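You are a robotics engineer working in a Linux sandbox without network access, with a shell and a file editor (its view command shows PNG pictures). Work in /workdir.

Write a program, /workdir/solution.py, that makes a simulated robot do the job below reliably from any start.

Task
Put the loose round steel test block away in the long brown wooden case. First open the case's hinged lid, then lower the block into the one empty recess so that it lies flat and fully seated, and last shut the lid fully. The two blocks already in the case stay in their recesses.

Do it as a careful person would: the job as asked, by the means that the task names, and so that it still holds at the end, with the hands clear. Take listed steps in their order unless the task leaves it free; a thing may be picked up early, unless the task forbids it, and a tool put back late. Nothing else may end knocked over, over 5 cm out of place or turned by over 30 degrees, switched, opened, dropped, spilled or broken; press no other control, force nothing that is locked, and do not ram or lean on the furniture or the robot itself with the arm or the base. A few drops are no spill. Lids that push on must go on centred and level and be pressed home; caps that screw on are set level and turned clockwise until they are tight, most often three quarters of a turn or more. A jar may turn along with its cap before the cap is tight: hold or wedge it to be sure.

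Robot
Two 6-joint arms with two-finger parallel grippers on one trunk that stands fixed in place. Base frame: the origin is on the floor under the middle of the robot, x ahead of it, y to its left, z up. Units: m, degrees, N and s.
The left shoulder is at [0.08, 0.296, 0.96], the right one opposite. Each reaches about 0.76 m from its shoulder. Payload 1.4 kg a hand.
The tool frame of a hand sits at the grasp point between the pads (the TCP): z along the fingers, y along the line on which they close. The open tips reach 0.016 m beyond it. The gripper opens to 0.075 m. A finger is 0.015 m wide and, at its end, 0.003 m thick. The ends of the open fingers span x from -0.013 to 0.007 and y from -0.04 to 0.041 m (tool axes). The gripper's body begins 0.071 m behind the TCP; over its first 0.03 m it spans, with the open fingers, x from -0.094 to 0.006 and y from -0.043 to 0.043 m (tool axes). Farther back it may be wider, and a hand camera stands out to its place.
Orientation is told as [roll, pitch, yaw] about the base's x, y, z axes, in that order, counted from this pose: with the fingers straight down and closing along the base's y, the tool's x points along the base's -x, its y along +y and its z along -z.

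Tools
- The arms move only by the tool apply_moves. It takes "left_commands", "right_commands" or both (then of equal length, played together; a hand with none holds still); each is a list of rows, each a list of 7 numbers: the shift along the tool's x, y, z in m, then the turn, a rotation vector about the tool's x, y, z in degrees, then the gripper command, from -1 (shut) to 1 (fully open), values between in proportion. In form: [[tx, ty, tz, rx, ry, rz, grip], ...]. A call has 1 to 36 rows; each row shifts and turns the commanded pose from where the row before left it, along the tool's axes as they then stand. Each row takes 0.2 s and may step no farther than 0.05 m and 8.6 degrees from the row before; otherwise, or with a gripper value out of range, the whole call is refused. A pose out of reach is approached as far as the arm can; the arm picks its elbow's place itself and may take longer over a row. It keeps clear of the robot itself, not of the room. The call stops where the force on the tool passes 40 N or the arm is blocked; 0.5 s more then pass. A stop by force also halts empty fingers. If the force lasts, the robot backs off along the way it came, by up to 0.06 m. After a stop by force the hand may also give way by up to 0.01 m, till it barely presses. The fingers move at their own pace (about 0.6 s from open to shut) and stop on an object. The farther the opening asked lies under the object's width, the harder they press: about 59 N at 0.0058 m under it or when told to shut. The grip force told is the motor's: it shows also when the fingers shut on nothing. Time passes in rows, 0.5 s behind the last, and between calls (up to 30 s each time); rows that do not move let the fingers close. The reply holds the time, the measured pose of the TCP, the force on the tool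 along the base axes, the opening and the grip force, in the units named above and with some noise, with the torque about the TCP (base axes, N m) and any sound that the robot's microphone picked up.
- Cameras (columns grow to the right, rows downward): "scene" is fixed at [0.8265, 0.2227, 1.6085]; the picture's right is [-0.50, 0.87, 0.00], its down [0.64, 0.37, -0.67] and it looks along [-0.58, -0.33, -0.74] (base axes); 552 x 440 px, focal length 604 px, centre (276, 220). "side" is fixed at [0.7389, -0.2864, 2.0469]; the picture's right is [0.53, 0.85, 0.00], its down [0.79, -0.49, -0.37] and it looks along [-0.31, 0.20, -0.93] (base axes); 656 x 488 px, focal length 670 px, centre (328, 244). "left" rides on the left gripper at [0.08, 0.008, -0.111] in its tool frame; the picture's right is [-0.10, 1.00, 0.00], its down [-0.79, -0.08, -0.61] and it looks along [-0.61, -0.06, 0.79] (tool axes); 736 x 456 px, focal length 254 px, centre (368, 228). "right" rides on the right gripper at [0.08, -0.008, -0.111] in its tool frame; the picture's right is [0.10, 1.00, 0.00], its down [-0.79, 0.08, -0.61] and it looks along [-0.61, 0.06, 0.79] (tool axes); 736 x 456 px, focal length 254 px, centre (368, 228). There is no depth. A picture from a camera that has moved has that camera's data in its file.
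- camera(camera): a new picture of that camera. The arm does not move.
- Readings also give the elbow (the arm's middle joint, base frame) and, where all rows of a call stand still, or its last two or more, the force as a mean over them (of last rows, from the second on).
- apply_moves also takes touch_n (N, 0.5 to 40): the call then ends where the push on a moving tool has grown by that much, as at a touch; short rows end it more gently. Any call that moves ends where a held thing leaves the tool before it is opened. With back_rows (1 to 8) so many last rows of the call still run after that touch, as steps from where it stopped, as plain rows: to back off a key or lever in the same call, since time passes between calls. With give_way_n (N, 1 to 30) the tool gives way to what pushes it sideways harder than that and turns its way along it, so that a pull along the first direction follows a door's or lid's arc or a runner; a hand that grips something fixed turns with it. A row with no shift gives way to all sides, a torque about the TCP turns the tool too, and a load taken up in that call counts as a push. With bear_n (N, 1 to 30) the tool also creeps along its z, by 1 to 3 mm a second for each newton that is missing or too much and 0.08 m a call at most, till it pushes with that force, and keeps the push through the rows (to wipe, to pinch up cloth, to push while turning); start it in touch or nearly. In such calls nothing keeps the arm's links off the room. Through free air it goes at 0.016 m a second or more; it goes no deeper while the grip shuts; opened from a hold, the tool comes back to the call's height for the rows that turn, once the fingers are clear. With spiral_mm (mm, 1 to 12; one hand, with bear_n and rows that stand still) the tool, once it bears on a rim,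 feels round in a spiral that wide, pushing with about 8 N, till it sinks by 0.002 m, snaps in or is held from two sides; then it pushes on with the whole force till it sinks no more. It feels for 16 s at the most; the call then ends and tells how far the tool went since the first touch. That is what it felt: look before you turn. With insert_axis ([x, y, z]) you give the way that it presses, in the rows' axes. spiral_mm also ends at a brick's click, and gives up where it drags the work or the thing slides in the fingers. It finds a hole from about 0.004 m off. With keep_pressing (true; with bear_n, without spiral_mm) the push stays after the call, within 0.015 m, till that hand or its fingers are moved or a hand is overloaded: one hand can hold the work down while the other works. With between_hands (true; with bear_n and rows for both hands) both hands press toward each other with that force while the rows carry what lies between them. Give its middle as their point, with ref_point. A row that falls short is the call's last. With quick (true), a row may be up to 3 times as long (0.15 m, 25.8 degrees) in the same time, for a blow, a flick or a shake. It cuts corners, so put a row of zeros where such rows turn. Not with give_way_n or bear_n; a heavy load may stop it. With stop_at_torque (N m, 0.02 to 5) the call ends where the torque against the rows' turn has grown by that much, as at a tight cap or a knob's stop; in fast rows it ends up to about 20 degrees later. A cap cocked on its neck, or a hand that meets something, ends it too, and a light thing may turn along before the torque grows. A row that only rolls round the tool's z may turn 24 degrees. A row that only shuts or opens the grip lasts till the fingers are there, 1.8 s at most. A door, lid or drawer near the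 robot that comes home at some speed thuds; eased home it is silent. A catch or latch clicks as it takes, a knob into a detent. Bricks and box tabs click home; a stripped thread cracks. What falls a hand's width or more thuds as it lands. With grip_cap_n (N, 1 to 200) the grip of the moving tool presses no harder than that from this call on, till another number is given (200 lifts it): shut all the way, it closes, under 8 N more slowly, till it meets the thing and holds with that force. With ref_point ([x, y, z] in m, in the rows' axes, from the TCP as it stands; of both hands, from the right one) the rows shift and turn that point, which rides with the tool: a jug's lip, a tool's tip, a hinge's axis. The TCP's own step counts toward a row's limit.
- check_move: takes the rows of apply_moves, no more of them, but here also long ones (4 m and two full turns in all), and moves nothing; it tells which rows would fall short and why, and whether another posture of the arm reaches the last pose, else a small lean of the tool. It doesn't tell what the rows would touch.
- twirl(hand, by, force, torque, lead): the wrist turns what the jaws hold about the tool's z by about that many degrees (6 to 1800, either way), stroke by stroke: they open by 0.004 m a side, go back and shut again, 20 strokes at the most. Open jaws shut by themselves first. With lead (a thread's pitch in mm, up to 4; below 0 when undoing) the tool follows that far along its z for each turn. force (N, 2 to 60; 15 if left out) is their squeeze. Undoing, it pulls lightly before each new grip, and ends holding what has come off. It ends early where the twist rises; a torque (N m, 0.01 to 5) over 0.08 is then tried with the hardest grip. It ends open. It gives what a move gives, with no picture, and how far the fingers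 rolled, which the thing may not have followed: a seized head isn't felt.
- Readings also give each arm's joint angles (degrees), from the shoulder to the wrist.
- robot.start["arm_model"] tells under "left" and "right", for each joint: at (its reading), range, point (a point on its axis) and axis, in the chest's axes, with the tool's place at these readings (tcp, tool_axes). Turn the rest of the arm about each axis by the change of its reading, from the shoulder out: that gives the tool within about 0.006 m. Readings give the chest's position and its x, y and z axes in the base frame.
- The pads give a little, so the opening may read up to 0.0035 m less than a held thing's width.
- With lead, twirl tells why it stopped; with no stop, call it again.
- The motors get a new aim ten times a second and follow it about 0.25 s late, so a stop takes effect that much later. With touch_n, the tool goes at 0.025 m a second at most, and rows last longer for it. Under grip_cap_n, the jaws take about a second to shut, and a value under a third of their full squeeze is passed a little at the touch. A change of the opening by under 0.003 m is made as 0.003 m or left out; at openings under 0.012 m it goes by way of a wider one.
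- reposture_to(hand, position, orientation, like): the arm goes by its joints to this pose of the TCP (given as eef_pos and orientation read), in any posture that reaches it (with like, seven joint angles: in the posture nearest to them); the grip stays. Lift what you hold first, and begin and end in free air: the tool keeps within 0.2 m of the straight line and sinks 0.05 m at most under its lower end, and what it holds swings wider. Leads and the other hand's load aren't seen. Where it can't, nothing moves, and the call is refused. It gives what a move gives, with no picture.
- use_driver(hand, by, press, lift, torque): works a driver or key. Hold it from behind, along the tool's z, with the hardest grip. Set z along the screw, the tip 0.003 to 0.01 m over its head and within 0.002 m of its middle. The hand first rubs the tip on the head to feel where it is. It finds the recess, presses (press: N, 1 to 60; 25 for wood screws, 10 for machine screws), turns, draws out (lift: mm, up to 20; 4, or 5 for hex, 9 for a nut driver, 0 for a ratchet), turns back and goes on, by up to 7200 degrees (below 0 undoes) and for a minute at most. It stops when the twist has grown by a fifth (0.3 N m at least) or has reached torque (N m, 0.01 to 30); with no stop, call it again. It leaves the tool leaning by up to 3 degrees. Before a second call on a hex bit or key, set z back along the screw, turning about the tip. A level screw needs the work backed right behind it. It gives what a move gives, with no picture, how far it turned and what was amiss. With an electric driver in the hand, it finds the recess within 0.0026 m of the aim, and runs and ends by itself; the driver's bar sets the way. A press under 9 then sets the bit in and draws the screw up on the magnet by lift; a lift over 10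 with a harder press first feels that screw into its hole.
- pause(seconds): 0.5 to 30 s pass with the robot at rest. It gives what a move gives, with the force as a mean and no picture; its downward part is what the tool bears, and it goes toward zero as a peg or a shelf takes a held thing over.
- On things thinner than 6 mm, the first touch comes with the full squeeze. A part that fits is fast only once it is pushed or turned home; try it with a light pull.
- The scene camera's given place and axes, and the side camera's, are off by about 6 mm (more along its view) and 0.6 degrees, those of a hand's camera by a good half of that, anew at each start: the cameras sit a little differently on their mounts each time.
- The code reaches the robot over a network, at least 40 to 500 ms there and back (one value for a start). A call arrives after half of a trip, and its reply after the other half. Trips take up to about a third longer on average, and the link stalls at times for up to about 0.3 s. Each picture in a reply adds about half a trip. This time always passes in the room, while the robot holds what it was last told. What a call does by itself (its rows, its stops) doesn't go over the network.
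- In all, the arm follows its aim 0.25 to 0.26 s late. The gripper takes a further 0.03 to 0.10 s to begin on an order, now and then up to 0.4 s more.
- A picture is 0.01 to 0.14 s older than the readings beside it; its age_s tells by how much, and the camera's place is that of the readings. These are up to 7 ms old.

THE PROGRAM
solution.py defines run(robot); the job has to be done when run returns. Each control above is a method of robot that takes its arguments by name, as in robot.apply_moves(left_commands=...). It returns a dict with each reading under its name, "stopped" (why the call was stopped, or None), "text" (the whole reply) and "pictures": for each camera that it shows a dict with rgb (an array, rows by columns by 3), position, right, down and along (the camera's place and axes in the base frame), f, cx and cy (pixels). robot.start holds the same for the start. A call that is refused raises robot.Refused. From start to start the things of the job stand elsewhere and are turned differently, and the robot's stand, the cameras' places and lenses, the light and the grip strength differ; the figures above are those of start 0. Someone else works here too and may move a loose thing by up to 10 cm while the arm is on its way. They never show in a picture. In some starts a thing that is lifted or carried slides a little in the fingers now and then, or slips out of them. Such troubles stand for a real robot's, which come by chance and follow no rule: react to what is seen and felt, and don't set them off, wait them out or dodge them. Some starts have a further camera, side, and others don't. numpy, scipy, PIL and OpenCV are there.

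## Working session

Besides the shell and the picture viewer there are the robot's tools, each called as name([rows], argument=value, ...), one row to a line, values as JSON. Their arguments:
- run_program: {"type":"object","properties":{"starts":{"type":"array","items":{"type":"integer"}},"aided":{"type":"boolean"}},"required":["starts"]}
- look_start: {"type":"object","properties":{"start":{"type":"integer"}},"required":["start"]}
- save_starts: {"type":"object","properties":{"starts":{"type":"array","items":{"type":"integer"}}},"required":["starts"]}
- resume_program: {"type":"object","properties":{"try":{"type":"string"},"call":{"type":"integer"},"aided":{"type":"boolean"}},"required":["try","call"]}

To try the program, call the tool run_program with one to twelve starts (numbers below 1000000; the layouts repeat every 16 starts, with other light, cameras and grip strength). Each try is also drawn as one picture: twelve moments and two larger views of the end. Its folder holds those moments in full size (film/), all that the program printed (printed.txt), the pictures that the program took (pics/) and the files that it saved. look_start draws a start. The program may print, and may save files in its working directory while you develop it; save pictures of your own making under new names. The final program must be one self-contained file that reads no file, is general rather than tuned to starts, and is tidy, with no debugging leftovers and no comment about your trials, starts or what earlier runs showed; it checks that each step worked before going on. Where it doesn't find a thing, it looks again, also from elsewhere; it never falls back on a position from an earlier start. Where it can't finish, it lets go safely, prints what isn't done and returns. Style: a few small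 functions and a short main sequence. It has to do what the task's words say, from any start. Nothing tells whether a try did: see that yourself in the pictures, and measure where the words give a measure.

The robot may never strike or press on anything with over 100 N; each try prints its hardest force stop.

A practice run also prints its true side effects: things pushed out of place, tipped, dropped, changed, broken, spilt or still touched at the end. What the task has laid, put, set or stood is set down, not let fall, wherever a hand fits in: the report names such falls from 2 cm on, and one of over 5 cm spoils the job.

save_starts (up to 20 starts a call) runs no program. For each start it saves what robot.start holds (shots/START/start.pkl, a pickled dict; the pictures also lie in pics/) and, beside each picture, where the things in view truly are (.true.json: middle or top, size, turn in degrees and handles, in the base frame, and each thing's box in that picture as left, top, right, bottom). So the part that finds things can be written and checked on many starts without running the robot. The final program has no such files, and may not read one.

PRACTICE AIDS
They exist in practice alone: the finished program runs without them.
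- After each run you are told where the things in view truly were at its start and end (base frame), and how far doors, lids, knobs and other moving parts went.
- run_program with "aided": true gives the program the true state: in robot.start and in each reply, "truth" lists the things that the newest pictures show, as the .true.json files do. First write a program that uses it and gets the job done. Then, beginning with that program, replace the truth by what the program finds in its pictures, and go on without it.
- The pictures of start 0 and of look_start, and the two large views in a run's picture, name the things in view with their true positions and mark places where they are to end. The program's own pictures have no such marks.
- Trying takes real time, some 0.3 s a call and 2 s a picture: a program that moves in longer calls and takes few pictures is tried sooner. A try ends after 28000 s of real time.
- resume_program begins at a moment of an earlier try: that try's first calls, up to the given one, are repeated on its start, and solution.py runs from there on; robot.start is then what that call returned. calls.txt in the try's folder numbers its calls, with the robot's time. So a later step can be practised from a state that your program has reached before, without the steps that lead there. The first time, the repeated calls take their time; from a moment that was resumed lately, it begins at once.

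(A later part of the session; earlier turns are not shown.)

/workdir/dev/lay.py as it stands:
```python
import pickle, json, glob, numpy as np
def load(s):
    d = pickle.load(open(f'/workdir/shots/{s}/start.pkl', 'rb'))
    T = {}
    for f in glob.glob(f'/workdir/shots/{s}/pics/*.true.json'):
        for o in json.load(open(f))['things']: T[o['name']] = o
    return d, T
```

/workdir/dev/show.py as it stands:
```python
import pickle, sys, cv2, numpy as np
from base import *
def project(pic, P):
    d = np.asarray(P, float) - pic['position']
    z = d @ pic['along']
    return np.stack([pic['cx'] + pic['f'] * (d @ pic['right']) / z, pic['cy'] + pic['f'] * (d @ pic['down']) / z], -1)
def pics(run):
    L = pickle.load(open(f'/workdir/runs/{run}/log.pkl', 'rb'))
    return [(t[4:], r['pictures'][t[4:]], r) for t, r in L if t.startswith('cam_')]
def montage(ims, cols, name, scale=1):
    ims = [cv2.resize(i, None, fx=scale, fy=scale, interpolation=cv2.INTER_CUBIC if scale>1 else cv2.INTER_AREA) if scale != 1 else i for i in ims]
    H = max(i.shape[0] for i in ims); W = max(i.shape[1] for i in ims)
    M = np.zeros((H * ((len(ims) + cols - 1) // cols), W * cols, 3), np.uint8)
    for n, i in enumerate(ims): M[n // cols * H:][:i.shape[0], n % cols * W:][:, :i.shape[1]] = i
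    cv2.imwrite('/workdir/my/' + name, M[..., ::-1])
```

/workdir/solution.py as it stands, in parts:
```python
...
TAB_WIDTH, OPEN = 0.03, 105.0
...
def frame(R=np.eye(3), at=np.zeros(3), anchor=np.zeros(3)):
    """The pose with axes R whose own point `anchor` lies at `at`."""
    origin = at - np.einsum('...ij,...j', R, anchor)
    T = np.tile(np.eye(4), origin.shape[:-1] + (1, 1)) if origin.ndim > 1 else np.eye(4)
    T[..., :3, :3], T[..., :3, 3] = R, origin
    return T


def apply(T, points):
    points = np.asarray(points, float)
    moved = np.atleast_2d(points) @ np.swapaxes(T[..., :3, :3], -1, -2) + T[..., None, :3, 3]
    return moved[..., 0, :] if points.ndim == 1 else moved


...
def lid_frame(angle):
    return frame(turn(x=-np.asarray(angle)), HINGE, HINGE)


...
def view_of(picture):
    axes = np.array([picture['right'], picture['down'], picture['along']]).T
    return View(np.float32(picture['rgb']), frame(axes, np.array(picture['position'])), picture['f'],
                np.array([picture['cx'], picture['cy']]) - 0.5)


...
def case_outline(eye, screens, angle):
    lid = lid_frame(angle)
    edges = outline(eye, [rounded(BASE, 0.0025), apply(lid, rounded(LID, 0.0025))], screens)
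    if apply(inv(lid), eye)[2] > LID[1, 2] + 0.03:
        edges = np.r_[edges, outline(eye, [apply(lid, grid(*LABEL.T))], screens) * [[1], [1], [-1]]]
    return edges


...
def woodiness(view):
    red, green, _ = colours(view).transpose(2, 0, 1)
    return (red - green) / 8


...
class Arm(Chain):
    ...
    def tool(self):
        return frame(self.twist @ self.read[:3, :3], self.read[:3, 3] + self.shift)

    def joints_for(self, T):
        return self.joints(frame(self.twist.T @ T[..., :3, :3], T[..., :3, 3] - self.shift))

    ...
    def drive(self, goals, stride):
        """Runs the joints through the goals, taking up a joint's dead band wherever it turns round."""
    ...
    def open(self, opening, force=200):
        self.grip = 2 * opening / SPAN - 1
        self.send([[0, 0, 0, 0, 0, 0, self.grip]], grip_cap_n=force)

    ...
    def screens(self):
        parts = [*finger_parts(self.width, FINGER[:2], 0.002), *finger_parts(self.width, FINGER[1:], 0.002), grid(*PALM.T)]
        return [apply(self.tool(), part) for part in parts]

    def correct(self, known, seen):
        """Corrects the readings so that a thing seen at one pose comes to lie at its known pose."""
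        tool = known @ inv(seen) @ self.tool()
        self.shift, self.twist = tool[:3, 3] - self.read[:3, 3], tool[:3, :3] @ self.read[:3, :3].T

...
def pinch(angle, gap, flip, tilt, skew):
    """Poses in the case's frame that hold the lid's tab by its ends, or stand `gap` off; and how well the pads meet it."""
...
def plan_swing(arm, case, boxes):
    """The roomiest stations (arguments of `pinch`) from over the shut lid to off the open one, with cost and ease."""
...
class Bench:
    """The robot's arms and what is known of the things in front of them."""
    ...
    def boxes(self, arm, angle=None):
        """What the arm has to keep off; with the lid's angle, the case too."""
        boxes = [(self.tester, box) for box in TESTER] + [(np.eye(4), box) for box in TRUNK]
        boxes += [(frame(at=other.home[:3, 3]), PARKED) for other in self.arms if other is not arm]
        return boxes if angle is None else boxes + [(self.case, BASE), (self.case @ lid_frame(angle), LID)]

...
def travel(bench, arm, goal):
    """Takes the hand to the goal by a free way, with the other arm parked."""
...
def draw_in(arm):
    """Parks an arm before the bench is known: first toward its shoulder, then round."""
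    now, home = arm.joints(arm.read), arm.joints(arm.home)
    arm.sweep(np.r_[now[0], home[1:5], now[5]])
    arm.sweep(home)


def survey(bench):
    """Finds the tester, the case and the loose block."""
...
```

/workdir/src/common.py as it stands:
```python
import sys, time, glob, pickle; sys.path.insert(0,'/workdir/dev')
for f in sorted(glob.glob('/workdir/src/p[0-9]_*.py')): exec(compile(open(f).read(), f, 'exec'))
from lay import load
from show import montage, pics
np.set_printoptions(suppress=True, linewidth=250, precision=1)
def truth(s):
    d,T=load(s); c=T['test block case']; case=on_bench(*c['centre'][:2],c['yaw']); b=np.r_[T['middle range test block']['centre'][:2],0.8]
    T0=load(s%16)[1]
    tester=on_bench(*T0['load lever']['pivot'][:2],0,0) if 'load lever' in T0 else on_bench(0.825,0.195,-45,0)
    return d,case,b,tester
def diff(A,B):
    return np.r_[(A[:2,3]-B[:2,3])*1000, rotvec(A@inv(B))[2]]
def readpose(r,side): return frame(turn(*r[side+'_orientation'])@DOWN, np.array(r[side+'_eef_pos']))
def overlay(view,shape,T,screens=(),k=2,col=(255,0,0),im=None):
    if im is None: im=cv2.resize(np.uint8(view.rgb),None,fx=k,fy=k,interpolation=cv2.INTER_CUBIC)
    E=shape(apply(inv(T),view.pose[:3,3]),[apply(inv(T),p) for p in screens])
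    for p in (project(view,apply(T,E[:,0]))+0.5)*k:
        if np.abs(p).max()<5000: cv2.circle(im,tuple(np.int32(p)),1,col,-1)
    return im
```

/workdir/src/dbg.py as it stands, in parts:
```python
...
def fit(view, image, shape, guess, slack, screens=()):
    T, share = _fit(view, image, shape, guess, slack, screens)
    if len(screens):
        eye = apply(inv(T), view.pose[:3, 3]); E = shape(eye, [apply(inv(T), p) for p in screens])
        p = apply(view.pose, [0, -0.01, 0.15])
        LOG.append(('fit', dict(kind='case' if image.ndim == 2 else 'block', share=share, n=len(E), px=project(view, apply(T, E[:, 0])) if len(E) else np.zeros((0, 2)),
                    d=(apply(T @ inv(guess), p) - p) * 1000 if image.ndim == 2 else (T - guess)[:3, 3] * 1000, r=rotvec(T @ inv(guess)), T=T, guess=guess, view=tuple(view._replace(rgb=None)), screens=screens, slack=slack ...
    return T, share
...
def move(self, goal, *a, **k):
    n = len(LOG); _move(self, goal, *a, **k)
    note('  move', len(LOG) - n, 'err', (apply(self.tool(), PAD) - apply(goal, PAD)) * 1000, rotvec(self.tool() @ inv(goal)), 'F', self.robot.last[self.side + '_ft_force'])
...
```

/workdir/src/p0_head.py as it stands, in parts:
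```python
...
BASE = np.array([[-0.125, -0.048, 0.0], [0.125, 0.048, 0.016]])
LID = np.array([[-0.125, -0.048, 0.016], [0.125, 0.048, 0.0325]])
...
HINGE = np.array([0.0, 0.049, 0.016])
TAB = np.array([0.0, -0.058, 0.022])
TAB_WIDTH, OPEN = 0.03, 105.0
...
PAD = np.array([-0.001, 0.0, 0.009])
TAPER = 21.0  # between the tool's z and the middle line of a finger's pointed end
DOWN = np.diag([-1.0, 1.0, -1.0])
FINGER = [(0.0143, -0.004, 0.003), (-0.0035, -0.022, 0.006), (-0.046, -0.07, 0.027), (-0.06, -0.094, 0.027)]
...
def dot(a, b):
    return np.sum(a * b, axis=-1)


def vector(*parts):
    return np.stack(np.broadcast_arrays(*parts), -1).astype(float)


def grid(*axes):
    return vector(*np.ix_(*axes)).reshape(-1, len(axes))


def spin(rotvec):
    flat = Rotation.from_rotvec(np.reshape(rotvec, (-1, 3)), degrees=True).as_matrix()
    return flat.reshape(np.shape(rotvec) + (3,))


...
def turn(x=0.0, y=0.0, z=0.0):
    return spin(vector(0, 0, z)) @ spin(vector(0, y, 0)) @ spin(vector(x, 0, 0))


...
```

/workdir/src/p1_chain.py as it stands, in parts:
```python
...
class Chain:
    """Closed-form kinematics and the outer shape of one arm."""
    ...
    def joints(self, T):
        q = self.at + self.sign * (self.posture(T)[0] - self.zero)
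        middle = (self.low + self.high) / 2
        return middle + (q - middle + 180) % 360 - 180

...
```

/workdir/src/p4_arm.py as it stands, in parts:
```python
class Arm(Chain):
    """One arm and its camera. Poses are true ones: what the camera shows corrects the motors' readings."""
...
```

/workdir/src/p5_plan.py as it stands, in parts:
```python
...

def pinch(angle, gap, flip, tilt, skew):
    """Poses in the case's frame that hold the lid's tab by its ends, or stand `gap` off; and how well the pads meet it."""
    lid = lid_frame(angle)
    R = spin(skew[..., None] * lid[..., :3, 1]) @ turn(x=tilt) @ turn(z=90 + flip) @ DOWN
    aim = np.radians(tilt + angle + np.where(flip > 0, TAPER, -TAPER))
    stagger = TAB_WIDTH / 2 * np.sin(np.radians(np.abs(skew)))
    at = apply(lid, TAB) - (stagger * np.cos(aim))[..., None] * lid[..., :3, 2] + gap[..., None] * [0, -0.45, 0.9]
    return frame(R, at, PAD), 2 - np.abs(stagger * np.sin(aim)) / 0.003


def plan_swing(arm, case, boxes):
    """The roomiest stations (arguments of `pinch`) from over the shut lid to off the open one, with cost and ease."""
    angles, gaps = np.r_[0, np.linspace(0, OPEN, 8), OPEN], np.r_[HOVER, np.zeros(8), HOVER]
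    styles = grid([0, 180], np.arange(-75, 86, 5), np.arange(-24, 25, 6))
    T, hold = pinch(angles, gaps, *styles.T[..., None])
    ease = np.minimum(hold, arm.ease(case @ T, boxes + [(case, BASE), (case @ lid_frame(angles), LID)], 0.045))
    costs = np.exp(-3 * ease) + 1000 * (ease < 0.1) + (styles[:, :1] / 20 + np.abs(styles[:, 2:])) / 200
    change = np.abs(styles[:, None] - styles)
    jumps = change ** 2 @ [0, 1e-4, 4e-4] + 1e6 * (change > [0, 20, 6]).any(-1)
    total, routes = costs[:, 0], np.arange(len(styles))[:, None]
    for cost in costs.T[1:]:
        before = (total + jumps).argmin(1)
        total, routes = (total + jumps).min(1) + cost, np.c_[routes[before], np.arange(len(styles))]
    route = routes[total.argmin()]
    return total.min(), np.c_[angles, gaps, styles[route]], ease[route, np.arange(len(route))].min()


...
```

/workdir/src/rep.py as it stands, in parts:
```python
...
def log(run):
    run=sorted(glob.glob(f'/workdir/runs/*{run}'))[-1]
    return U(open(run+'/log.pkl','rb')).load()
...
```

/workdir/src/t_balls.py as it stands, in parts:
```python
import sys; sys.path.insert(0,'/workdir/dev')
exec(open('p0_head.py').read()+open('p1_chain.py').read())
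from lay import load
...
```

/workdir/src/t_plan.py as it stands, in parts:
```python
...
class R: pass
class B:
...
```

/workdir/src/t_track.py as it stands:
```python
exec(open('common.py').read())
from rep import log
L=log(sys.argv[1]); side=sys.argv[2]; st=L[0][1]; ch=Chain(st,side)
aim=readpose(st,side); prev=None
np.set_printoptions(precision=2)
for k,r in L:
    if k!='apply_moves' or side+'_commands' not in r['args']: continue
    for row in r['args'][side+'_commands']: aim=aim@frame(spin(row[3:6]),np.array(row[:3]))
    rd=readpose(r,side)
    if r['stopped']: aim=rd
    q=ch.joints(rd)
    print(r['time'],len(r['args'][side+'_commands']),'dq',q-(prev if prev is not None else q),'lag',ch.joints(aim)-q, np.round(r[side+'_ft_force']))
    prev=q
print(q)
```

View /workdir/my/rep.png

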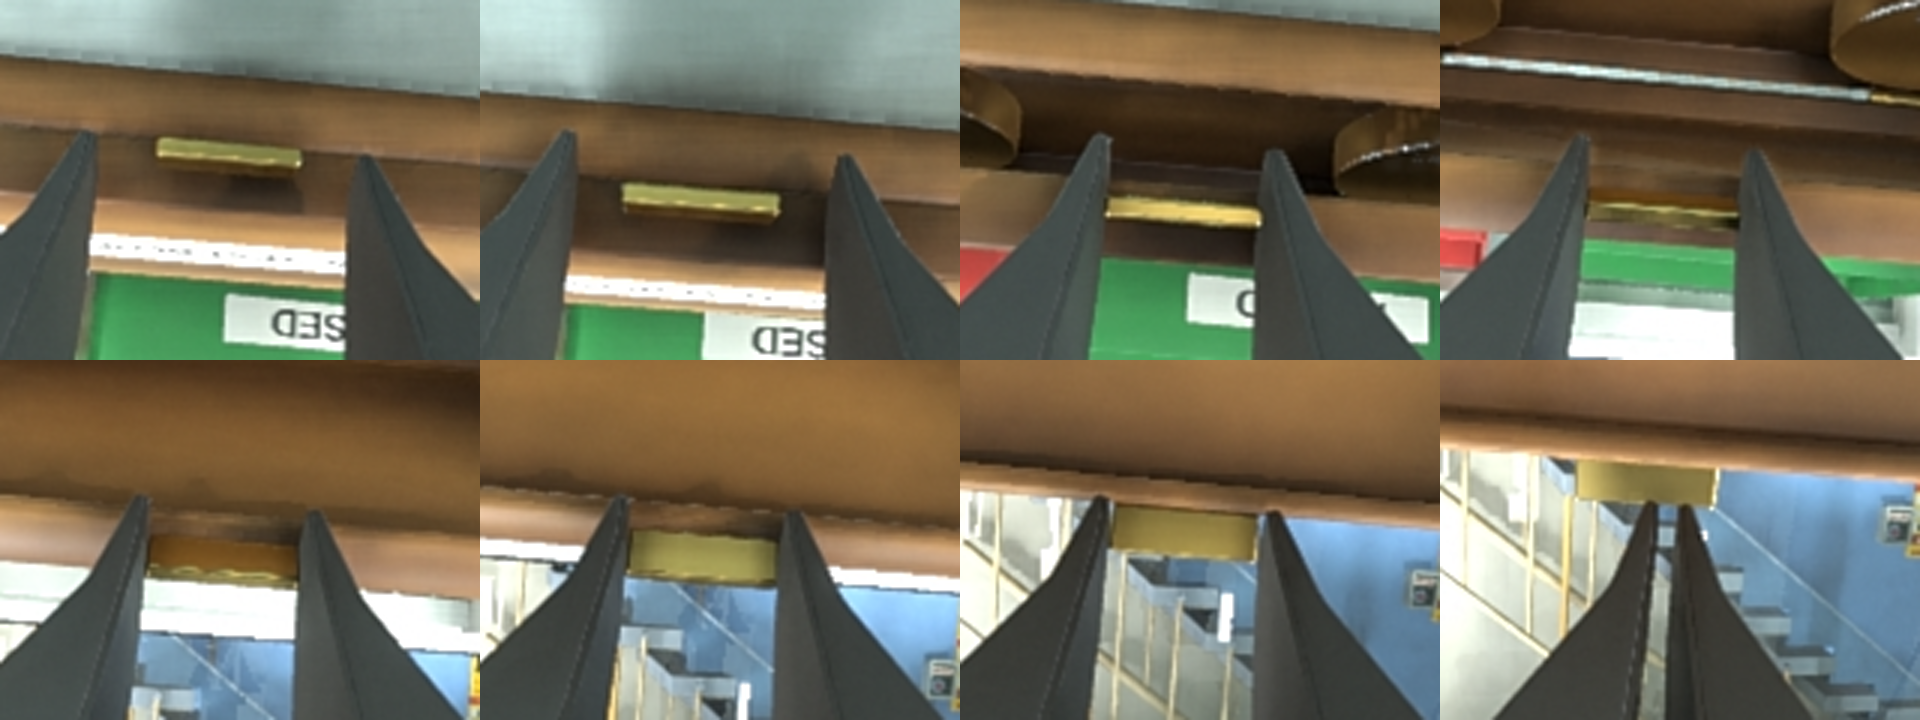

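```bash
cd /workdir/src; cat > x_swing.py <<'E'


def run(robot):
    global TAB, PAD
    bench = Bench(robot)
    for arm in bench.arms:
        draw_in(arm)
    survey(bench)
    plans = [(*plan_swing(arm, bench.case, bench.boxes(arm)), arm) for arm in bench.arms]
    _, stations, ease, arm = min(plans, key=lambda plan: plan[0])
    def at(stage):
        return bench.case @ pinch(*(np.interp(stage, np.arange(10), column) for column in stations.T))[0]
    def see():
        r = robot.camera(camera=arm.side)
        ang = [o['now'] for o in r['truth'] if o['name'] == 'block case lid'][0]
        view = view_of(r['pictures'][arm.side])._replace(pose=arm.tool() @ frame(at=-np.median(arm.lens_errors, 0)) @ arm.lens)
        T, q = fit(view, woodiness(view), lambda *args: case_outline(*args, ang), bench.case, (0.004, 1.5), arm.screens())
        arm.correct(bench.case, T)
        p = (apply(inv(bench.case @ lid_frame(ang)), apply(arm.tool(), PAD)) - TAB) * 1000
        return f'{ang:.0f}:({p[1]:.1f},{p[2]:.1f})'
    arm.open(0.05)
    travel(bench, arm, at(0))
    for ty, pz, force in ((-0.0595, 0.011, 10), (-0.061, 0.009, 10), (-0.0595, 0.011, 5), (-0.0595, 0.011, 20)):
        TAB, PAD = np.array([0, ty, 0.022]), np.array([-0.0005, 0, pz])
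        for stages in (np.array([0, 0.7, 1, 1, 2, 3, 4, 5, 6, 7, 7.6, 9]), np.array([9, 8.3, 8, 8, 7, 6, 5, 4, 3, 2, 1, 0])):
            out = []
            try:
                for s in stages[1:4]:
                    see(); arm.move(at(s))
                arm.open(0, force=force); out.append(see())
                for a, b in zip(stages[3:10], stages[4:11]):
                    for s in np.linspace(a, b, 3)[1:]:
                        arm.drive(arm.joints_for(at(np.array([s]))), 0.008)
                    out.append(see())
            except Trouble as t: out.append(str(t)[-60:])
            print(ty, pz, force, *out)
            arm.open(0.05); arm.move(at(stages[-1]), 0.01)
E
cat p[0-9]_*.py x_swing.py dbg.py > ../solution.py
```

```text
(no output)
```

run_program(starts=[1], aided=true)

```text
start 1: the program ran to its end; ended at 352 s after 261 calls; force stops 0; side effects: none; picture: runs/014_start1/film.png
truly, at the start (base frame, m): block case lid middle [0.569, -0.037, 0.828], turned to -0.0 degrees (shut 0.0, open 105.0); middle range test block middle [0.352, 0.025, 0.806], turned 111.0 degrees; block case top [0.569, -0.037, 0.807], turned -79.0 degrees; load lever middle [0.466, 0.261, 0.942], turned to -0.0 degrees (shut 0.0, open 60.0); handwheel middle [0.425, 0.4, 1.009], turned to -0.0 degrees (shut -1350.0, open 1560.0); anvil middle [0.428, 0.4, 1.129], slid to -0.0 (shut -0.03, open 0.035); test block case middle [0.569, -0.037, 0.808], turned -79.0 degrees; magnifying glass middle [0.63, -0.27, 0.809], turned 5.0 degrees
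truly, at the end (base frame, m): block case lid middle [0.549, -0.045, 0.828], turned to -0.0 degrees (shut 0.0, open 105.0); middle range test block middle [0.352, 0.025, 0.806], turned 111.0 degrees; block case top [0.549, -0.045, 0.807], turned -76.0 degrees; test block case middle [0.549, -0.045, 0.808], turned -76.0 degrees; handwheel middle [0.425, 0.4, 1.009], turned to -0.0 degrees (shut -1350.0, open 1560.0); load lever middle [0.466, 0.261, 0.942], turned to -0.0 degrees (shut 0.0, open 60.0); anvil middle [0.428, 0.4, 1.129], slid to -0.0 (shut -0.03, open 0.035); magnifying glass middle [0.63, -0.27, 0.809], turned 5.0 degrees; pass tray middle [0.85, 0.08, 0.83], turned -90.0 degrees; reject tray middle [0.85, -0.21, 0.83], turned -90.0 degrees; spanner middle [0.875, 0.062, 0.808], turned -90.0 degrees
truly, parts that move: block case lid turns from 0 (shut) to 105 (open) degrees: -0 at the start, -0 to 105 on the way, -0 at the end; load lever turns from 0 (shut) to 60 (open) degrees: -0 at the start, -0 to -0 on the way, -0 at the end; handwheel turns from -1350 (shut) to 1560 (open) degrees: -0 at the start, -0 to -0 on the way, -0 at the end; anvil slides from -30 (shut) to 35 (open) mm: -0 at the start, -0 to -0 on the way, -0 at the end
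-0.0595 0.011 10 0:(-0.2,-0.4) 13:(0.7,-2.3) 33:(0.7,-3.1) 44:(0.0,-3.0) 61:(1.2,-5.3) 77:(2.2,-5.3) ng left the tool; the commanded pose is now the measured one
-0.0595 0.011 10 105:(3.6,-0.8) 89:(2.3,0.5) 73:(2.2,1.8) 58:(0.6,2.3) ng left the tool; the commanded pose is now the measured one
-0.061 0.009 10 -0:(0.6,-0.5) 14:(2.0,-2.3) 29:(-1.3,-2.1) 46:(-2.0,-2.3) 62:(0.1,-5.7) 78:(1.5,-6.1) 94:(3.3,-7.5) 102:(4.4,-8.1)
-0.061 0.009 10 105:(-0.1,-0.6) 89:(-0.8,1.7) 73:(0.4,3.6) 57:(1.8,5.2) 41:(1.6,7.9) 29:(2.2,8.7) 14:(4.0,9.3) ng left the tool; the commanded pose is now the measured one
-0.0595 0.011 5 0:(0.7,2.6) 13:(0.9,1.5) 29:(-1.3,1.3) 45:(-1.7,0.8) 61:(-0.4,-1.5) 77:(0.4,-1.9) 92:(1.2,-3.1) 101:(2.5,-4.2)
-0.0595 0.011 5 105:(-3.3,0.8) 89:(-2.9,3.0) 72:(-0.6,4.6) 55:(3.3,6.8) 38:(1.5,8.1) 29:(1.0,8.2) ng left the tool; the commanded pose is now the measured one
-0.0595 0.011 20 -0:(0.7,-0.5) 14:(1.4,-2.1) 32:(1.6,-2.7) 44:(0.6,-2.8) 61:(1.7,-4.9) 76:(2.9,-4.9) ng left the tool; the commanded pose is now the measured one
-0.0595 0.011 20 105:(-2.0,1.1) 89:(-1.8,3.3) 72:(0.2,4.4) 55:(2.5,5.7) 42:(4.2,7.1) 32:(3.2,7.9) 16:(4.4,8.1) ng left the tool; the commanded pose is now the measured one
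t 351.9
```

```bash
cd /workdir/src; cat > t_rng.py <<'E'
exec(open('t_plan.py').read().split('for s in range')[0])
for s in range(16):
  d,case,b,tester=truth(s); r=R(); r.start=d
  W=B(); W.case,W.tester=case,tester; W.arms=[Arm(r,x) for x in ('right','left')]
  for arm in W.arms:
    angles=np.array([0,30,60,90,105.]); gaps=angles*0
    for flip in (0,180):
      styles=grid([flip],np.arange(-75,86,5),[0])
      T,hold=pinch(angles,gaps,*styles.T[...,None])
      e=arm.ease(case@T,W.boxes(arm)+[(case,BASE),(case@lid_frame(angles),LID)],0.045)
      ok=e>0.45
      if ok.any(0).all(): print(s,arm.side,flip,[(int(styles[o,1].min()),int(styles[o,1].max())) for o in ok.T])
E
python3 t_rng.py
```

```text
0 right 0 [(5, 65), (-25, 65), (-20, 75), (-10, 85), (-5, 80)]
0 right 180 [(-15, 35), (-25, 65), (-20, 80), (-5, 80), (5, 75)]
1 right 0 [(15, 50), (20, 70), (35, 85), (45, 85), (50, 80)]
1 left 0 [(30, 50), (40, 70), (50, 85), (60, 85), (65, 80)]
2 right 180 [(-15, -15), (-45, -10), (-75, -5), (-75, 0), (-75, 5)]
3 right 0 [(5, 50), (10, 70), (25, 85), (35, 85), (40, 80)]
3 left 0 [(5, 50), (10, 70), (25, 85), (35, 85), (40, 80)]
4 left 0 [(5, 50), (15, 70), (25, 85), (40, 85), (45, 80)]
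6 right 0 [(20, 50), (30, 70), (40, 85), (50, 85), (55, 80)]
7 right 0 [(5, 50), (-25, 65), (-25, 75), (-10, 80), (-5, 80)]
7 right 180 [(-15, 35), (-30, 65), (-20, 80), (-5, 80), (5, 75)]
8 right 0 [(15, 50), (20, 70), (35, 85), (45, 85), (50, 80)]
9 right 0 [(5, 50), (-10, 70), (15, 80), (25, 85), (30, 80)]
9 right 180 [(-15, 35), (-20, 65), (0, 80), (10, 80), (10, 75)]
11 right 0 [(40, 50), (50, 70), (60, 85), (65, 85), (65, 80)]
11 left 0 [(10, 50), (20, 70), (30, 85), (45, 85), (50, 80)]
12 right 0 [(10, 50), (20, 70), (30, 85), (45, 85), (50, 80)]
12 left 0 [(50, 50), (65, 70), (65, 85), (70, 85), (70, 80)]
13 right 0 [(5, 50), (10, 70), (25, 85), (35, 85), (40, 80)]
14 left 0 [(25, 50), (35, 70), (45, 85), (55, 85), (60, 80)]
15 right 0 [(25, 50), (30, 70), (40, 85), (55, 85), (60, 80)]
```

```bash
cd /workdir/src; cat > t_play.py <<'E'
exec(open('common.py').read())
from rep import log
np.set_printoptions(precision=2)
for run in sys.argv[1:]:
  L=log(run); st=L[0][1]
  for side in ('right','left'):
    ch=Chain(st,side); aim=readpose(st,side); prev=None; D=[]
    for k,r in L:
        if k!='apply_moves' or side+'_commands' not in r['args']: continue
        a0=aim
        for row in r['args'][side+'_commands']: a1=aim; aim=aim@frame(spin(row[3:6]),np.array(row[:3]))
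        rd=readpose(r,side)
        q=ch.joints(rd)
        if r['stopped']: aim=rd
        elif prev is not None: D.append((q-prev,ch.joints(aim)-q,ch.joints(aim)-ch.joints(a1),np.full(6,r[side+'_grip_width']<0.035)))
        prev=q
    D=np.array(D)
    if len(D)<8: continue
    for held in (0,1):
      out=[]
      for j in range(6):
        m=D[:,3,j]==held
        up=D[m&(D[:,0,j]>0.3)&(D[:,2,j]>0),1,j]; dn=D[m&(D[:,0,j]<-0.3)&(D[:,2,j]<0),1,j]
        if len(up)>1 and len(dn)>1: out.append(f'J{j+1} {np.median(up):.2f}±{up.std():.2f}/{np.median(dn):.2f}±{dn.std():.2f}')
      print(run,side,held,*out)
E
python3 t_play.py 014_start1; python3 t_track.py 014_start1 right | sed -n 8,48p | cut -c1-130
```

```text
014_start1 right 0 J1 0.12±0.10/-0.15±0.06 J2 0.72±0.17/-0.87±0.19 J3 0.16±0.31/-0.57±0.34 J4 0.35±0.31/-0.35±0.33 J5 0.23±0.17/-0.11±0.17 J6 0.24±0.16/-0.24±0.09
014_start1 right 1 J1 0.08±0.14/-0.31±0.26 J2 0.48±0.47/-1.25±0.37 J3 0.28±0.40/-0.65±0.27 J4 1.12±0.66/-0.65±1.58 J5 0.78±0.73/0.30±0.45 J6 0.37±0.17/-0.69±0.25
32.8 1 dq [ 0.01  0.15 -0.4   0.38  0.07  0.04] lag [-0.22  0.52 -0.28  0.09 -0.29 -0.4 ] [-5. -3.  1.]
35.0 4 dq [ 0.01 -2.39  2.22 -2.49  0.15 -0.76] lag [-0.23 -1.06  0.28 -0.41  0.35 -0.52] [ 4.  4. -2.]
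36.4 3 dq [ 0.27 -1.6   0.82 -1.23  0.51 -0.57] lag [-0.01 -1.25  0.19 -0.65  0.71 -0.68] [ 2.  1. -2.]
38.8 4 dq [-0.49 -0.45 -4.57  5.31  0.3  -0.05] lag [-0.11 -1.38 -0.29  0.12  0.58 -0.63] [ 2.  2. -1.]
40.2 3 dq [-0.24 -0.03 -2.89  2.4  -0.29 -0.24] lag [-0.   -1.35 -0.4   0.82 -0.06 -0.64] [-0. -0. -5.]
42.8 4 dq [-0.57  0.58 -2.53  2.51 -1.05 -0.85] lag [-0.21 -0.01 -0.96  1.19 -0.13 -0.5 ] [-3. -2. -3.]
44.3 3 dq [-0.62  1.51 -5.43  4.57 -0.75 -0.2 ] lag [-0.26 -0.49 -0.47  0.02  0.23 -0.5 ] [-5. -4. -4.]
46.9 5 dq [-0.3  -0.65  0.94 -4.14  0.34 -1.15] lag [-0.5  -1.95  0.39 -1.54  0.82 -0.52] [ 5.  6. -2.]
48.7 5 dq [-0.32  0.5  -0.61 -2.89  0.31 -0.79] lag [-0.69 -0.04 -0.97 -1.63  0.89 -0.6 ] [-6. -4. -3.]
51.0 3 dq [-0.33  1.83 -2.91 -1.23  0.65 -0.97] lag [-0.49 -0.19 -0.92 -1.72  1.82 -0.54] [-5. -3. -3.]
52.2 2 dq [-0.14  1.27 -1.35 -2.11  0.78 -0.65] lag [-0.49 -0.15 -0.86 -2.44  2.14 -0.78] [-1.  0. -1.]
54.2 2 dq [-0.01  1.54 -0.71 -3.89  1.33 -0.93] lag [-0.62 -0.21 -0.77 -3.12  1.92 -0.88] [ 0.  0. -1.]
56.3 3 dq [-0.84  1.5  -1.98 -6.53  0.72 -1.37] lag [0. 0. 0. 0. 0. 0.] [ 0. -0. -1.]
57.5 1 dq [-0.11 -0.02  0.12 -0.11 -0.1  -0.05] lag [ 0.11  0.02 -0.12  0.11  0.1   0.05] [0. 0. 1.]
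59.3 5 dq [ 0.74 -3.58  1.17  1.36  0.22 -1.06] lag [ 0.3  -1.01 -0.14  0.79  0.33 -0.31] [ 1.  0. -1.]
61.8 5 dq [-0.6   5.59 -2.42 -2.71 -1.32 -0.1 ] lag [-0.1   0.85 -1.37 -0.14 -0.37 -0.45] [-8. -4.  0.]
62.8 1 dq [-0.02  0.2  -0.43 -0.33 -0.19 -0.5 ] lag [-0.16  0.95 -1.34  0.02 -0.34 -0.1 ] [-4. -2.  0.]
64.0 2 dq [-0.14  0.23 -0.15  0.2  -0.46  0.51] lag [-0.02  0.82 -1.18  0.74  0.12  0.25] [-4. -1. -0.]
66.1 3 dq [-0.28  2.86 -1.06 -1.29  0.7  -0.  ] lag [-0.07  0.89 -1.21 -0.45  0.52  0.26] [-3. -2.  0.]
68.0 2 dq [-0.14  0.14 -0.41 -0.59 -0.2   0.01] lag [ 0.07  0.76 -0.95 -0.08 -0.01  0.25] [1. 1. 1.]
69.2 2 dq [ 0.3  -0.02  0.38  0.57 -0.03 -0.16] lag [ 0.28 -0.89 -0.23  0.47  0.02 -0.17] [ 6.  3. -0.]
70.4 2 dq [-0.24 -0.01 -0.56 -0.17 -0.    0.02] lag [ 0.1  -0.98 -0.63 -0.32  0.02 -0.19] [ 6.  3. -2.]
71.6 2 dq [ 0.22 -0.2   1.05 -0.45 -0.18 -0.11] lag [ 0.32 -0.86 -0.41  0.13  0.2  -0.08] [5. 3. 0.]
74.0 1 dq [ 0.18 -0.04  0.08 -0.02  0.07  0.03] lag [ 0.15 -0.81 -0.48  0.15  0.13 -0.11] [5. 2. 0.]
76.2 3 dq [ 0.21 -2.09  0.64  4.13  0.21  1.13] lag [ 0.24 -1.19 -0.45  0.98  0.81  0.33] [ 8.  7. -2.]
77.4 2 dq [ 0.5  -2.39  1.21  4.17  0.18  0.86] lag [ 0.2  -1.49 -0.27  0.48  0.74  0.36] [ 4.  2. -2.]
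79.3 2 dq [ 0.43 -2.18  1.99  2.48  0.26  1.13] lag [ 0.16 -1.5  -0.4   0.07  0.73  0.5 ] [ 8.  4. -3.]
80.8 3 dq [ 0.3  -1.6   1.26  2.72 -0.42  1.09] lag [ 0.19 -1.69 -0.42 -0.02  0.46  0.56] [10.  7. -2.]
83.1 3 dq [ 0.46 -1.53  1.7   2.22  0.14  0.93] lag [ 0.15 -1.74 -0.82  0.28  0.94  0.52] [10.  6. -2.]
84.6 3 dq [ 0.2  -0.99  0.91  2.76 -0.52  0.99] lag [ 0.22 -1.91 -0.89  0.32  0.6   0.48] [-2. -1. -4.]
86.6 2 dq [ 0.12 -0.57  0.46  2.18 -0.71  0.46] lag [ 0.1  -2.05 -0.53  0.62  0.43  0.38] [12.  8. -2.]
89.6 3 dq [ 0.23 -1.65  1.1   2.46 -0.1   1.05] lag [0. 0. 0. 0. 0. 0.] [-2. -2. -1.]
91.0 1 dq [-0.03 -0.01 -0.    0.01 -0.02 -0.02] lag [ 0.03  0.01  0.   -0.01  0.02  0.02] [-1. -0. -0.]
93.7 9 dq [ 2.52 -6.68 14.22 -0.89 -0.23  3.05] lag [ 0.25 -0.65  0.09 -0.    0.25  0.33] [ 5.  3. -0.]
97.0 9 dq [-1.09  7.59 -0.88 -6.71 -1.36 -0.87] lag [-0.1   0.55 -0.2  -0.65  0.13 -0.31] [-3. -2.  1.]
99.0 3 dq [-0.22  2.96 -0.05 -3.97  0.77 -0.21] lag [-0.2   0.63 -0.26 -0.49  0.51 -0.41] [-7. -4.  2.]
101.9 1 dq [-0.11  0.17 -0.13 -0.04  0.02 -0.29] lag [-0.09  0.46 -0.13 -0.45  0.49 -0.12] [-2. -1.  1.]
104.2 4 dq [ 0.01 -2.35  1.56 -1.52  0.21 -0.1 ] lag [-0.1  -1.06  0.42  0.07  0.65 -0.54] [ 4.  4. -2.]
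105.7 3 dq [ 0.4  -1.66  0.71 -1.16  0.93 -0.71] lag [ 0.01 -1.14  0.38  0.08  0.63 -0.84] [ 5.  4. -2.]
108.2 4 dq [-0.4  -0.47 -3.92  4.81 -0.03 -0.36] lag [-0.35 -1.36 -0.46  1.54 -0.35 -0.66] [ 6.  4. -5.]
109.4 2 dq [-0.61 -0.01 -3.07  3.9  -1.29 -0.2 ] lag [-0.14 -1.35 -0.76  1.47  0.25 -0.55] [-2.  0. -5.]
```

```bash
cd /workdir/src; cat > x_swing.py <<'E'


def run(robot):
    global TAB
    bench = Bench(robot)
    for arm in bench.arms:
        draw_in(arm)
    survey(bench)
    plans = [(*plan_swing(arm, bench.case, bench.boxes(arm)), arm) for arm in bench.arms]
    _, planned, ease, arm = min(plans, key=lambda plan: plan[0])
    print(planned[:, 3])
    def see(correct=True):
        r = robot.camera(camera=arm.side)
        ang = [o['now'] for o in r['truth'] if o['name'] == 'block case lid'][0]
        view = view_of(r['pictures'][arm.side])._replace(pose=arm.tool() @ frame(at=-np.median(arm.lens_errors, 0)) @ arm.lens)
        T, q = fit(view, woodiness(view), lambda *args: case_outline(*args, ang), bench.case, (0.005, 1.5), arm.screens())
        p = (apply(inv(T @ lid_frame(ang)), apply(arm.tool(), PAD)) - TAB) * 1000
        if correct: arm.correct(bench.case, T)
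        c = [o['centre'] for o in r['truth'] if o['name'] == 'test block case']
        return f'{ang:.0f}:({p[1]:.1f},{p[2]:.1f}){c[0][:2] if c else ""}'
    arm.open(0.05)
    first = True
    for ty, creep, inward, force in ((-0.0605, 0.038, 0.003, 8), (-0.062, 0.038, 0.003, 8), (-0.0605, 0.038, 0.0, 8), (-0.0605, 0.025, 0.003, 4), (-0.0605, 0.038, 0.003, 16)):
        TAB = np.array([0, ty, 0.022])
        for angle in (OPEN, 0):
            stations = (planned if angle else planned[::-1]).copy()
            dirs = stations[:, 0] + stations[:, 3]
            stations[:, 0] += creep * (dirs.mean() - dirs)
            def at(stage):
                cols = [np.interp(stage, np.arange(10), column) for column in stations.T]
                push = np.interp(stage, [1, 8, 9], [0, inward, 0])
                return bench.case @ frame(at=push[..., None] * lid_frame(cols[0])[..., :3, 1]) @ pinch(*cols)[0]
            if first: travel(bench, arm, at(0)); first = False
            out = []
            try:
                for s in (0.7, 1, 1):
                    see(); arm.move(at(s))
                arm.open(0, force=force); out.append(see(False))
                arm.drive(arm.joints_for(at(np.linspace(1, 7.65 if angle else 8, 24)[1:])), 0.012)
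                out.append(see(False))
            except Trouble as t: out.append(str(t)[22:45])
            print(ty, creep, inward, force, *out)
            arm.open(0.05); arm.move(at(9), 0.01)
E
cat p[0-9]_*.py x_swing.py dbg.py > ../solution.py
```

```text
(no output)
```

run_program(starts=[1], aided=true)

```text
start 1: the program ran to its end; ended at 275 s after 152 calls; force stops 0; side effects: none; picture: runs/015_start1/film.png
truly, at the start (base frame, m): block case lid middle [0.569, -0.037, 0.828], turned to -0.0 degrees (shut 0.0, open 105.0); middle range test block middle [0.352, 0.025, 0.806], turned 111.0 degrees; block case top [0.569, -0.037, 0.807], turned -79.0 degrees; load lever middle [0.466, 0.261, 0.942], turned to -0.0 degrees (shut 0.0, open 60.0); handwheel middle [0.425, 0.4, 1.009], turned to -0.0 degrees (shut -1350.0, open 1560.0); anvil middle [0.428, 0.4, 1.129], slid to -0.0 (shut -0.03, open 0.035); test block case middle [0.569, -0.037, 0.808], turned -79.0 degrees; magnifying glass middle [0.63, -0.27, 0.809], turned 5.0 degrees
truly, at the end (base frame, m): block case lid middle [0.569, -0.038, 0.828], turned to -0.0 degrees (shut 0.0, open 105.0); middle range test block middle [0.352, 0.025, 0.806], turned 111.0 degrees; block case top [0.57, -0.038, 0.807], turned -79.0 degrees; test block case middle [0.57, -0.038, 0.808], turned -79.0 degrees; handwheel middle [0.425, 0.4, 1.009], turned to -0.0 degrees (shut -1350.0, open 1560.0); load lever middle [0.466, 0.261, 0.942], turned to -0.0 degrees (shut 0.0, open 60.0); magnifying glass middle [0.63, -0.27, 0.809], turned 5.0 degrees; anvil middle [0.428, 0.4, 1.129], slid to -0.0 (shut -0.03, open 0.035); pass tray middle [0.85, 0.08, 0.83], turned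 -90.0 degrees; reject tray middle [0.85, -0.21, 0.83], turned -90.0 degrees; spanner middle [0.875, 0.062, 0.808], turned -90.0 degrees
truly, parts that move: block case lid turns from 0 (shut) to 105 (open) degrees: -0 at the start, -0 to 105 on the way, -0 at the end; load lever turns from 0 (shut) to 60 (open) degrees: -0 at the start, -0 to -0 on the way, -0 at the end; handwheel turns from -1350 (shut) to 1560 (open) degrees: -0 at the start, -0 to -0 on the way, -0 at the end; anvil slides from -30 (shut) to 35 (open) mm: -0 at the start, -0 to -0 on the way, -0 at the end
[40. 40. 45. 45. 50. 55. 60. 65. 65. 65.]
-0.0605 0.038 0.003 8 0:(1.2,5.4)[0.569, -0.037] 102:(3.9,-4.8)[0.569, -0.037]
-0.0605 0.038 0.003 8 105:(1.2,-4.6)[0.569, -0.037] 2:(2.6,9.2)[0.569, -0.037]
-0.062 0.038 0.003 8 -0:(1.0,4.6)[0.569, -0.037] 102:(5.5,-6.0)[0.569, -0.037]
-0.062 0.038 0.003 8 105:(-1.4,-4.9)[0.569, -0.037]  stopped in row 22 (rig
-0.0605 0.038 0.0 8 -0:(2.2,5.0)[0.569, -0.037] 101:(3.3,-4.1)[0.569, -0.037]
-0.0605 0.038 0.0 8 105:(1.4,-4.0)[0.57, -0.038] 3:(2.5,8.2)[0.569, -0.038]
-0.0605 0.025 0.003 4 -0:(2.2,3.6)[0.57, -0.038] 101:(3.5,-3.3)[0.57, -0.038]
-0.0605 0.025 0.003 4 105:(-1.1,-2.7)[0.57, -0.038]  stopped in row 33 (rig
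-0.0605 0.038 0.003 16 -0:(1.8,4.2)[0.57, -0.038] 102:(4.0,-6.2)[0.57, -0.038]
-0.0605 0.038 0.003 16 105:(1.5,-3.8)[0.57, -0.038] 3:(2.6,9.0)[0.57, -0.038]
t 274.4
```

```bash
cd /workdir/src; python3 - <<'E'
s=open('p5_plan.py').read()
old=s[s.index("def pinch("):s.index("def plan_swing")]
new='''def pinch(angle, gap, flip, tilt, skew):
    """Poses in the case's frame that hold the lid's tab by its ends, or stand `gap` off; and how well they hold it.

    The tab turns between the very tips of the fingers, whose corners have to clear the lid's front."""
    lid, attack = lid_frame(angle), np.radians(tilt + angle)
    R = spin(skew[..., None] * lid[..., :3, 1]) @ turn(x=tilt) @ turn(z=90 + flip) @ DOWN
    pivot = vector(0, 0, np.interp(tilt + angle, [15, 60], [0.012, 0.015]))
    corners = dot(FINGERTIP - pivot[..., None, :], np.einsum('...ij,...i', R, lid[..., :3, 1])[..., None, :])
    out = np.minimum(TAB[1], LID[0, 1] - 0.001 - corners.max(-1))
    stagger = TAB_WIDTH / 2 * np.sin(np.radians(np.abs(skew)))
    at = apply(lid, vector(0, out, TAB[2] - stagger * np.cos(attack))[..., None, :])[..., 0, :]
    hold = np.minimum(2 - np.abs(stagger * np.sin(attack)) / 0.004, (out + 0.064) / 0.004)
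    return frame(R, at + gap[..., None] * [0, -0.45, 0.9], pivot), np.where(gap > 0, 2, hold)


'''
s=s.replace(old,new)
s=s.replace("""+ (styles[:, :1] / 20 + np.abs(styles[:, 2:])) / 200
""","""+ (styles[:, :1] / 20 + np.abs(styles[:, 2:])) / 200
    costs += (gaps == 0) * np.interp(styles[:, 1:2] + angles, [0, 50, 140, 155, 185], [0.25, 0, 0, 0.08, 0.6])
""")
open('p5_plan.py','w').write(s)
s=open('p0_head.py').read()
s=s.replace("TAPER = 21.0  # between the tool's z and the middle line of a finger's pointed end\n","FINGERTIP = np.array([[-0.013, 0, 0.005], [-0.008, 0, 0.016], [0.007, 0, 0.016], [0.007, 0, 0.002]])\n")
s=s.replace("TAB = np.array([0.0, -0.058, 0.022])","TAB = np.array([0.0, -0.055, 0.022])")
open('p0_head.py','w').write(s)
E
(python3 t_plan.py 0 > o1.txt 2>&1 & python3 t_plan.py 1 > o2.txt 2>&1; wait); cat o1.txt o2.txt | sort -n | cut -d'|' -f1
cat > x_swing.py <<'E'


def run(robot):
    bench = Bench(robot)
    for arm in bench.arms:
        draw_in(arm)
    survey(bench)
    plans = [(*plan_swing(arm, bench.case, bench.boxes(arm)), arm) for arm in bench.arms]
    _, planned, ease, arm = min(plans, key=lambda plan: plan[0])
    print(arm.side, planned[0, 2], planned[:, 3], planned[:, 4], round(ease, 2))
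    def see(correct=True):
        r = robot.camera(camera=arm.side)
        ang = [o['now'] for o in r['truth'] if o['name'] == 'block case lid'][0]
        view = view_of(r['pictures'][arm.side])._replace(pose=arm.tool() @ frame(at=-np.median(arm.lens_errors, 0)) @ arm.lens)
        T, q = fit(view, woodiness(view), lambda *args: case_outline(*args, ang), bench.case, (0.007, 2.5), arm.screens())
        p = (apply(inv(T @ lid_frame(ang)), apply(arm.tool(), [0, 0, 0.015])) - TAB) * 1000
        if correct: arm.correct(bench.case, T)
        return f'{ang:.0f}:({p[1]:.1f},{p[2]:.1f}) q{q:.2f}'
    arm.open(0.05)
    first = True
    for force in (14, 14):
        for angle in (OPEN, 0):
            stations = planned if angle else planned[::-1]
            def at(stage):
                return bench.case @ pinch(*(np.interp(stage, np.arange(10), column) for column in stations.T))[0]
            if first: travel(bench, arm, at(0)); first = False
            out = []
            try:
                for s in (0.7, 1, 1):
                    see(); arm.move(at(s))
                arm.open(0, force=force); out += [see(False), arm.width]
                arm.drive(arm.joints_for(at(np.linspace(1, 7.65 if angle else 8, 24)[1:])), 0.012)
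                out.append(see(False))
            except Trouble as t: out.append(str(t)[20:75])
            print(force, *out)
            arm.open(0.05); arm.move(at(9), 0.01)
E
cat p[0-9]_*.py x_swing.py dbg.py > ../solution.py
```

```text
0 r 0.04 1.62 0 [45 50 45 40 35 35 35 35 35 35] [0 0 0 0] 
1 r 0.24 0.85 0 [45 45 45 45 45 50 50 50 50 60] [0 0 0 0] 
2 r 1.41 1.06 180 [-30 -15 -20 -20 -15 -15 -15 -15 -15 -15] [0 0 0 0] 
3 l 0.15 1.21 0 [45 45 45 45 45 45 45 45 45 50] [0 0 0 0] 
4 l 0.16 1.48 0 [45 45 45 45 45 45 50 50 50 55] [0 0 0 0] 
5 l 2.05 0.54 0 [50 45 25 30 40 55 60 65 70 75] [18 18  6  0] 
6 r 0.42 1.11 0 [45 45 45 50 55 60 60 60 60 65] [0 0 0 0] 
7 r 0.06 1.49 0 [45 45 40 35 35 35 35 35 35 35] [0 0 0 0] 
8 r 0.28 1.23 0 [45 45 45 45 45 50 50 50 55 60] [0 0 0 0] 
9 r 0.2 1.23 0 [45 45 45 50 50 50 50 50 45 55] [0 0 0 0] 
10 r 2.07 0.63 0 [ 15  25  15  15   5 -10 -25 -45 -65 -70] [-18 -12 -18 -24] 
11 l 0.21 0.97 0 [45 45 45 45 45 45 50 50 50 55] [0 0 0 0] 
12 r 0.19 1.07 0 [45 45 45 45 45 45 50 50 50 55] [0 0 0 0] 
13 r 0.18 1.39 0 [45 45 45 45 50 50 50 50 50 60] [0 0 0 0] 
14 l 0.45 1.1 0 [50 45 50 55 60 65 65 55 50 65] [  0   0   0 -12] 
15 r 0.49 0.78 0 [45 45 45 50 55 60 60 60 60 70] [0 0 0 0] 
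```

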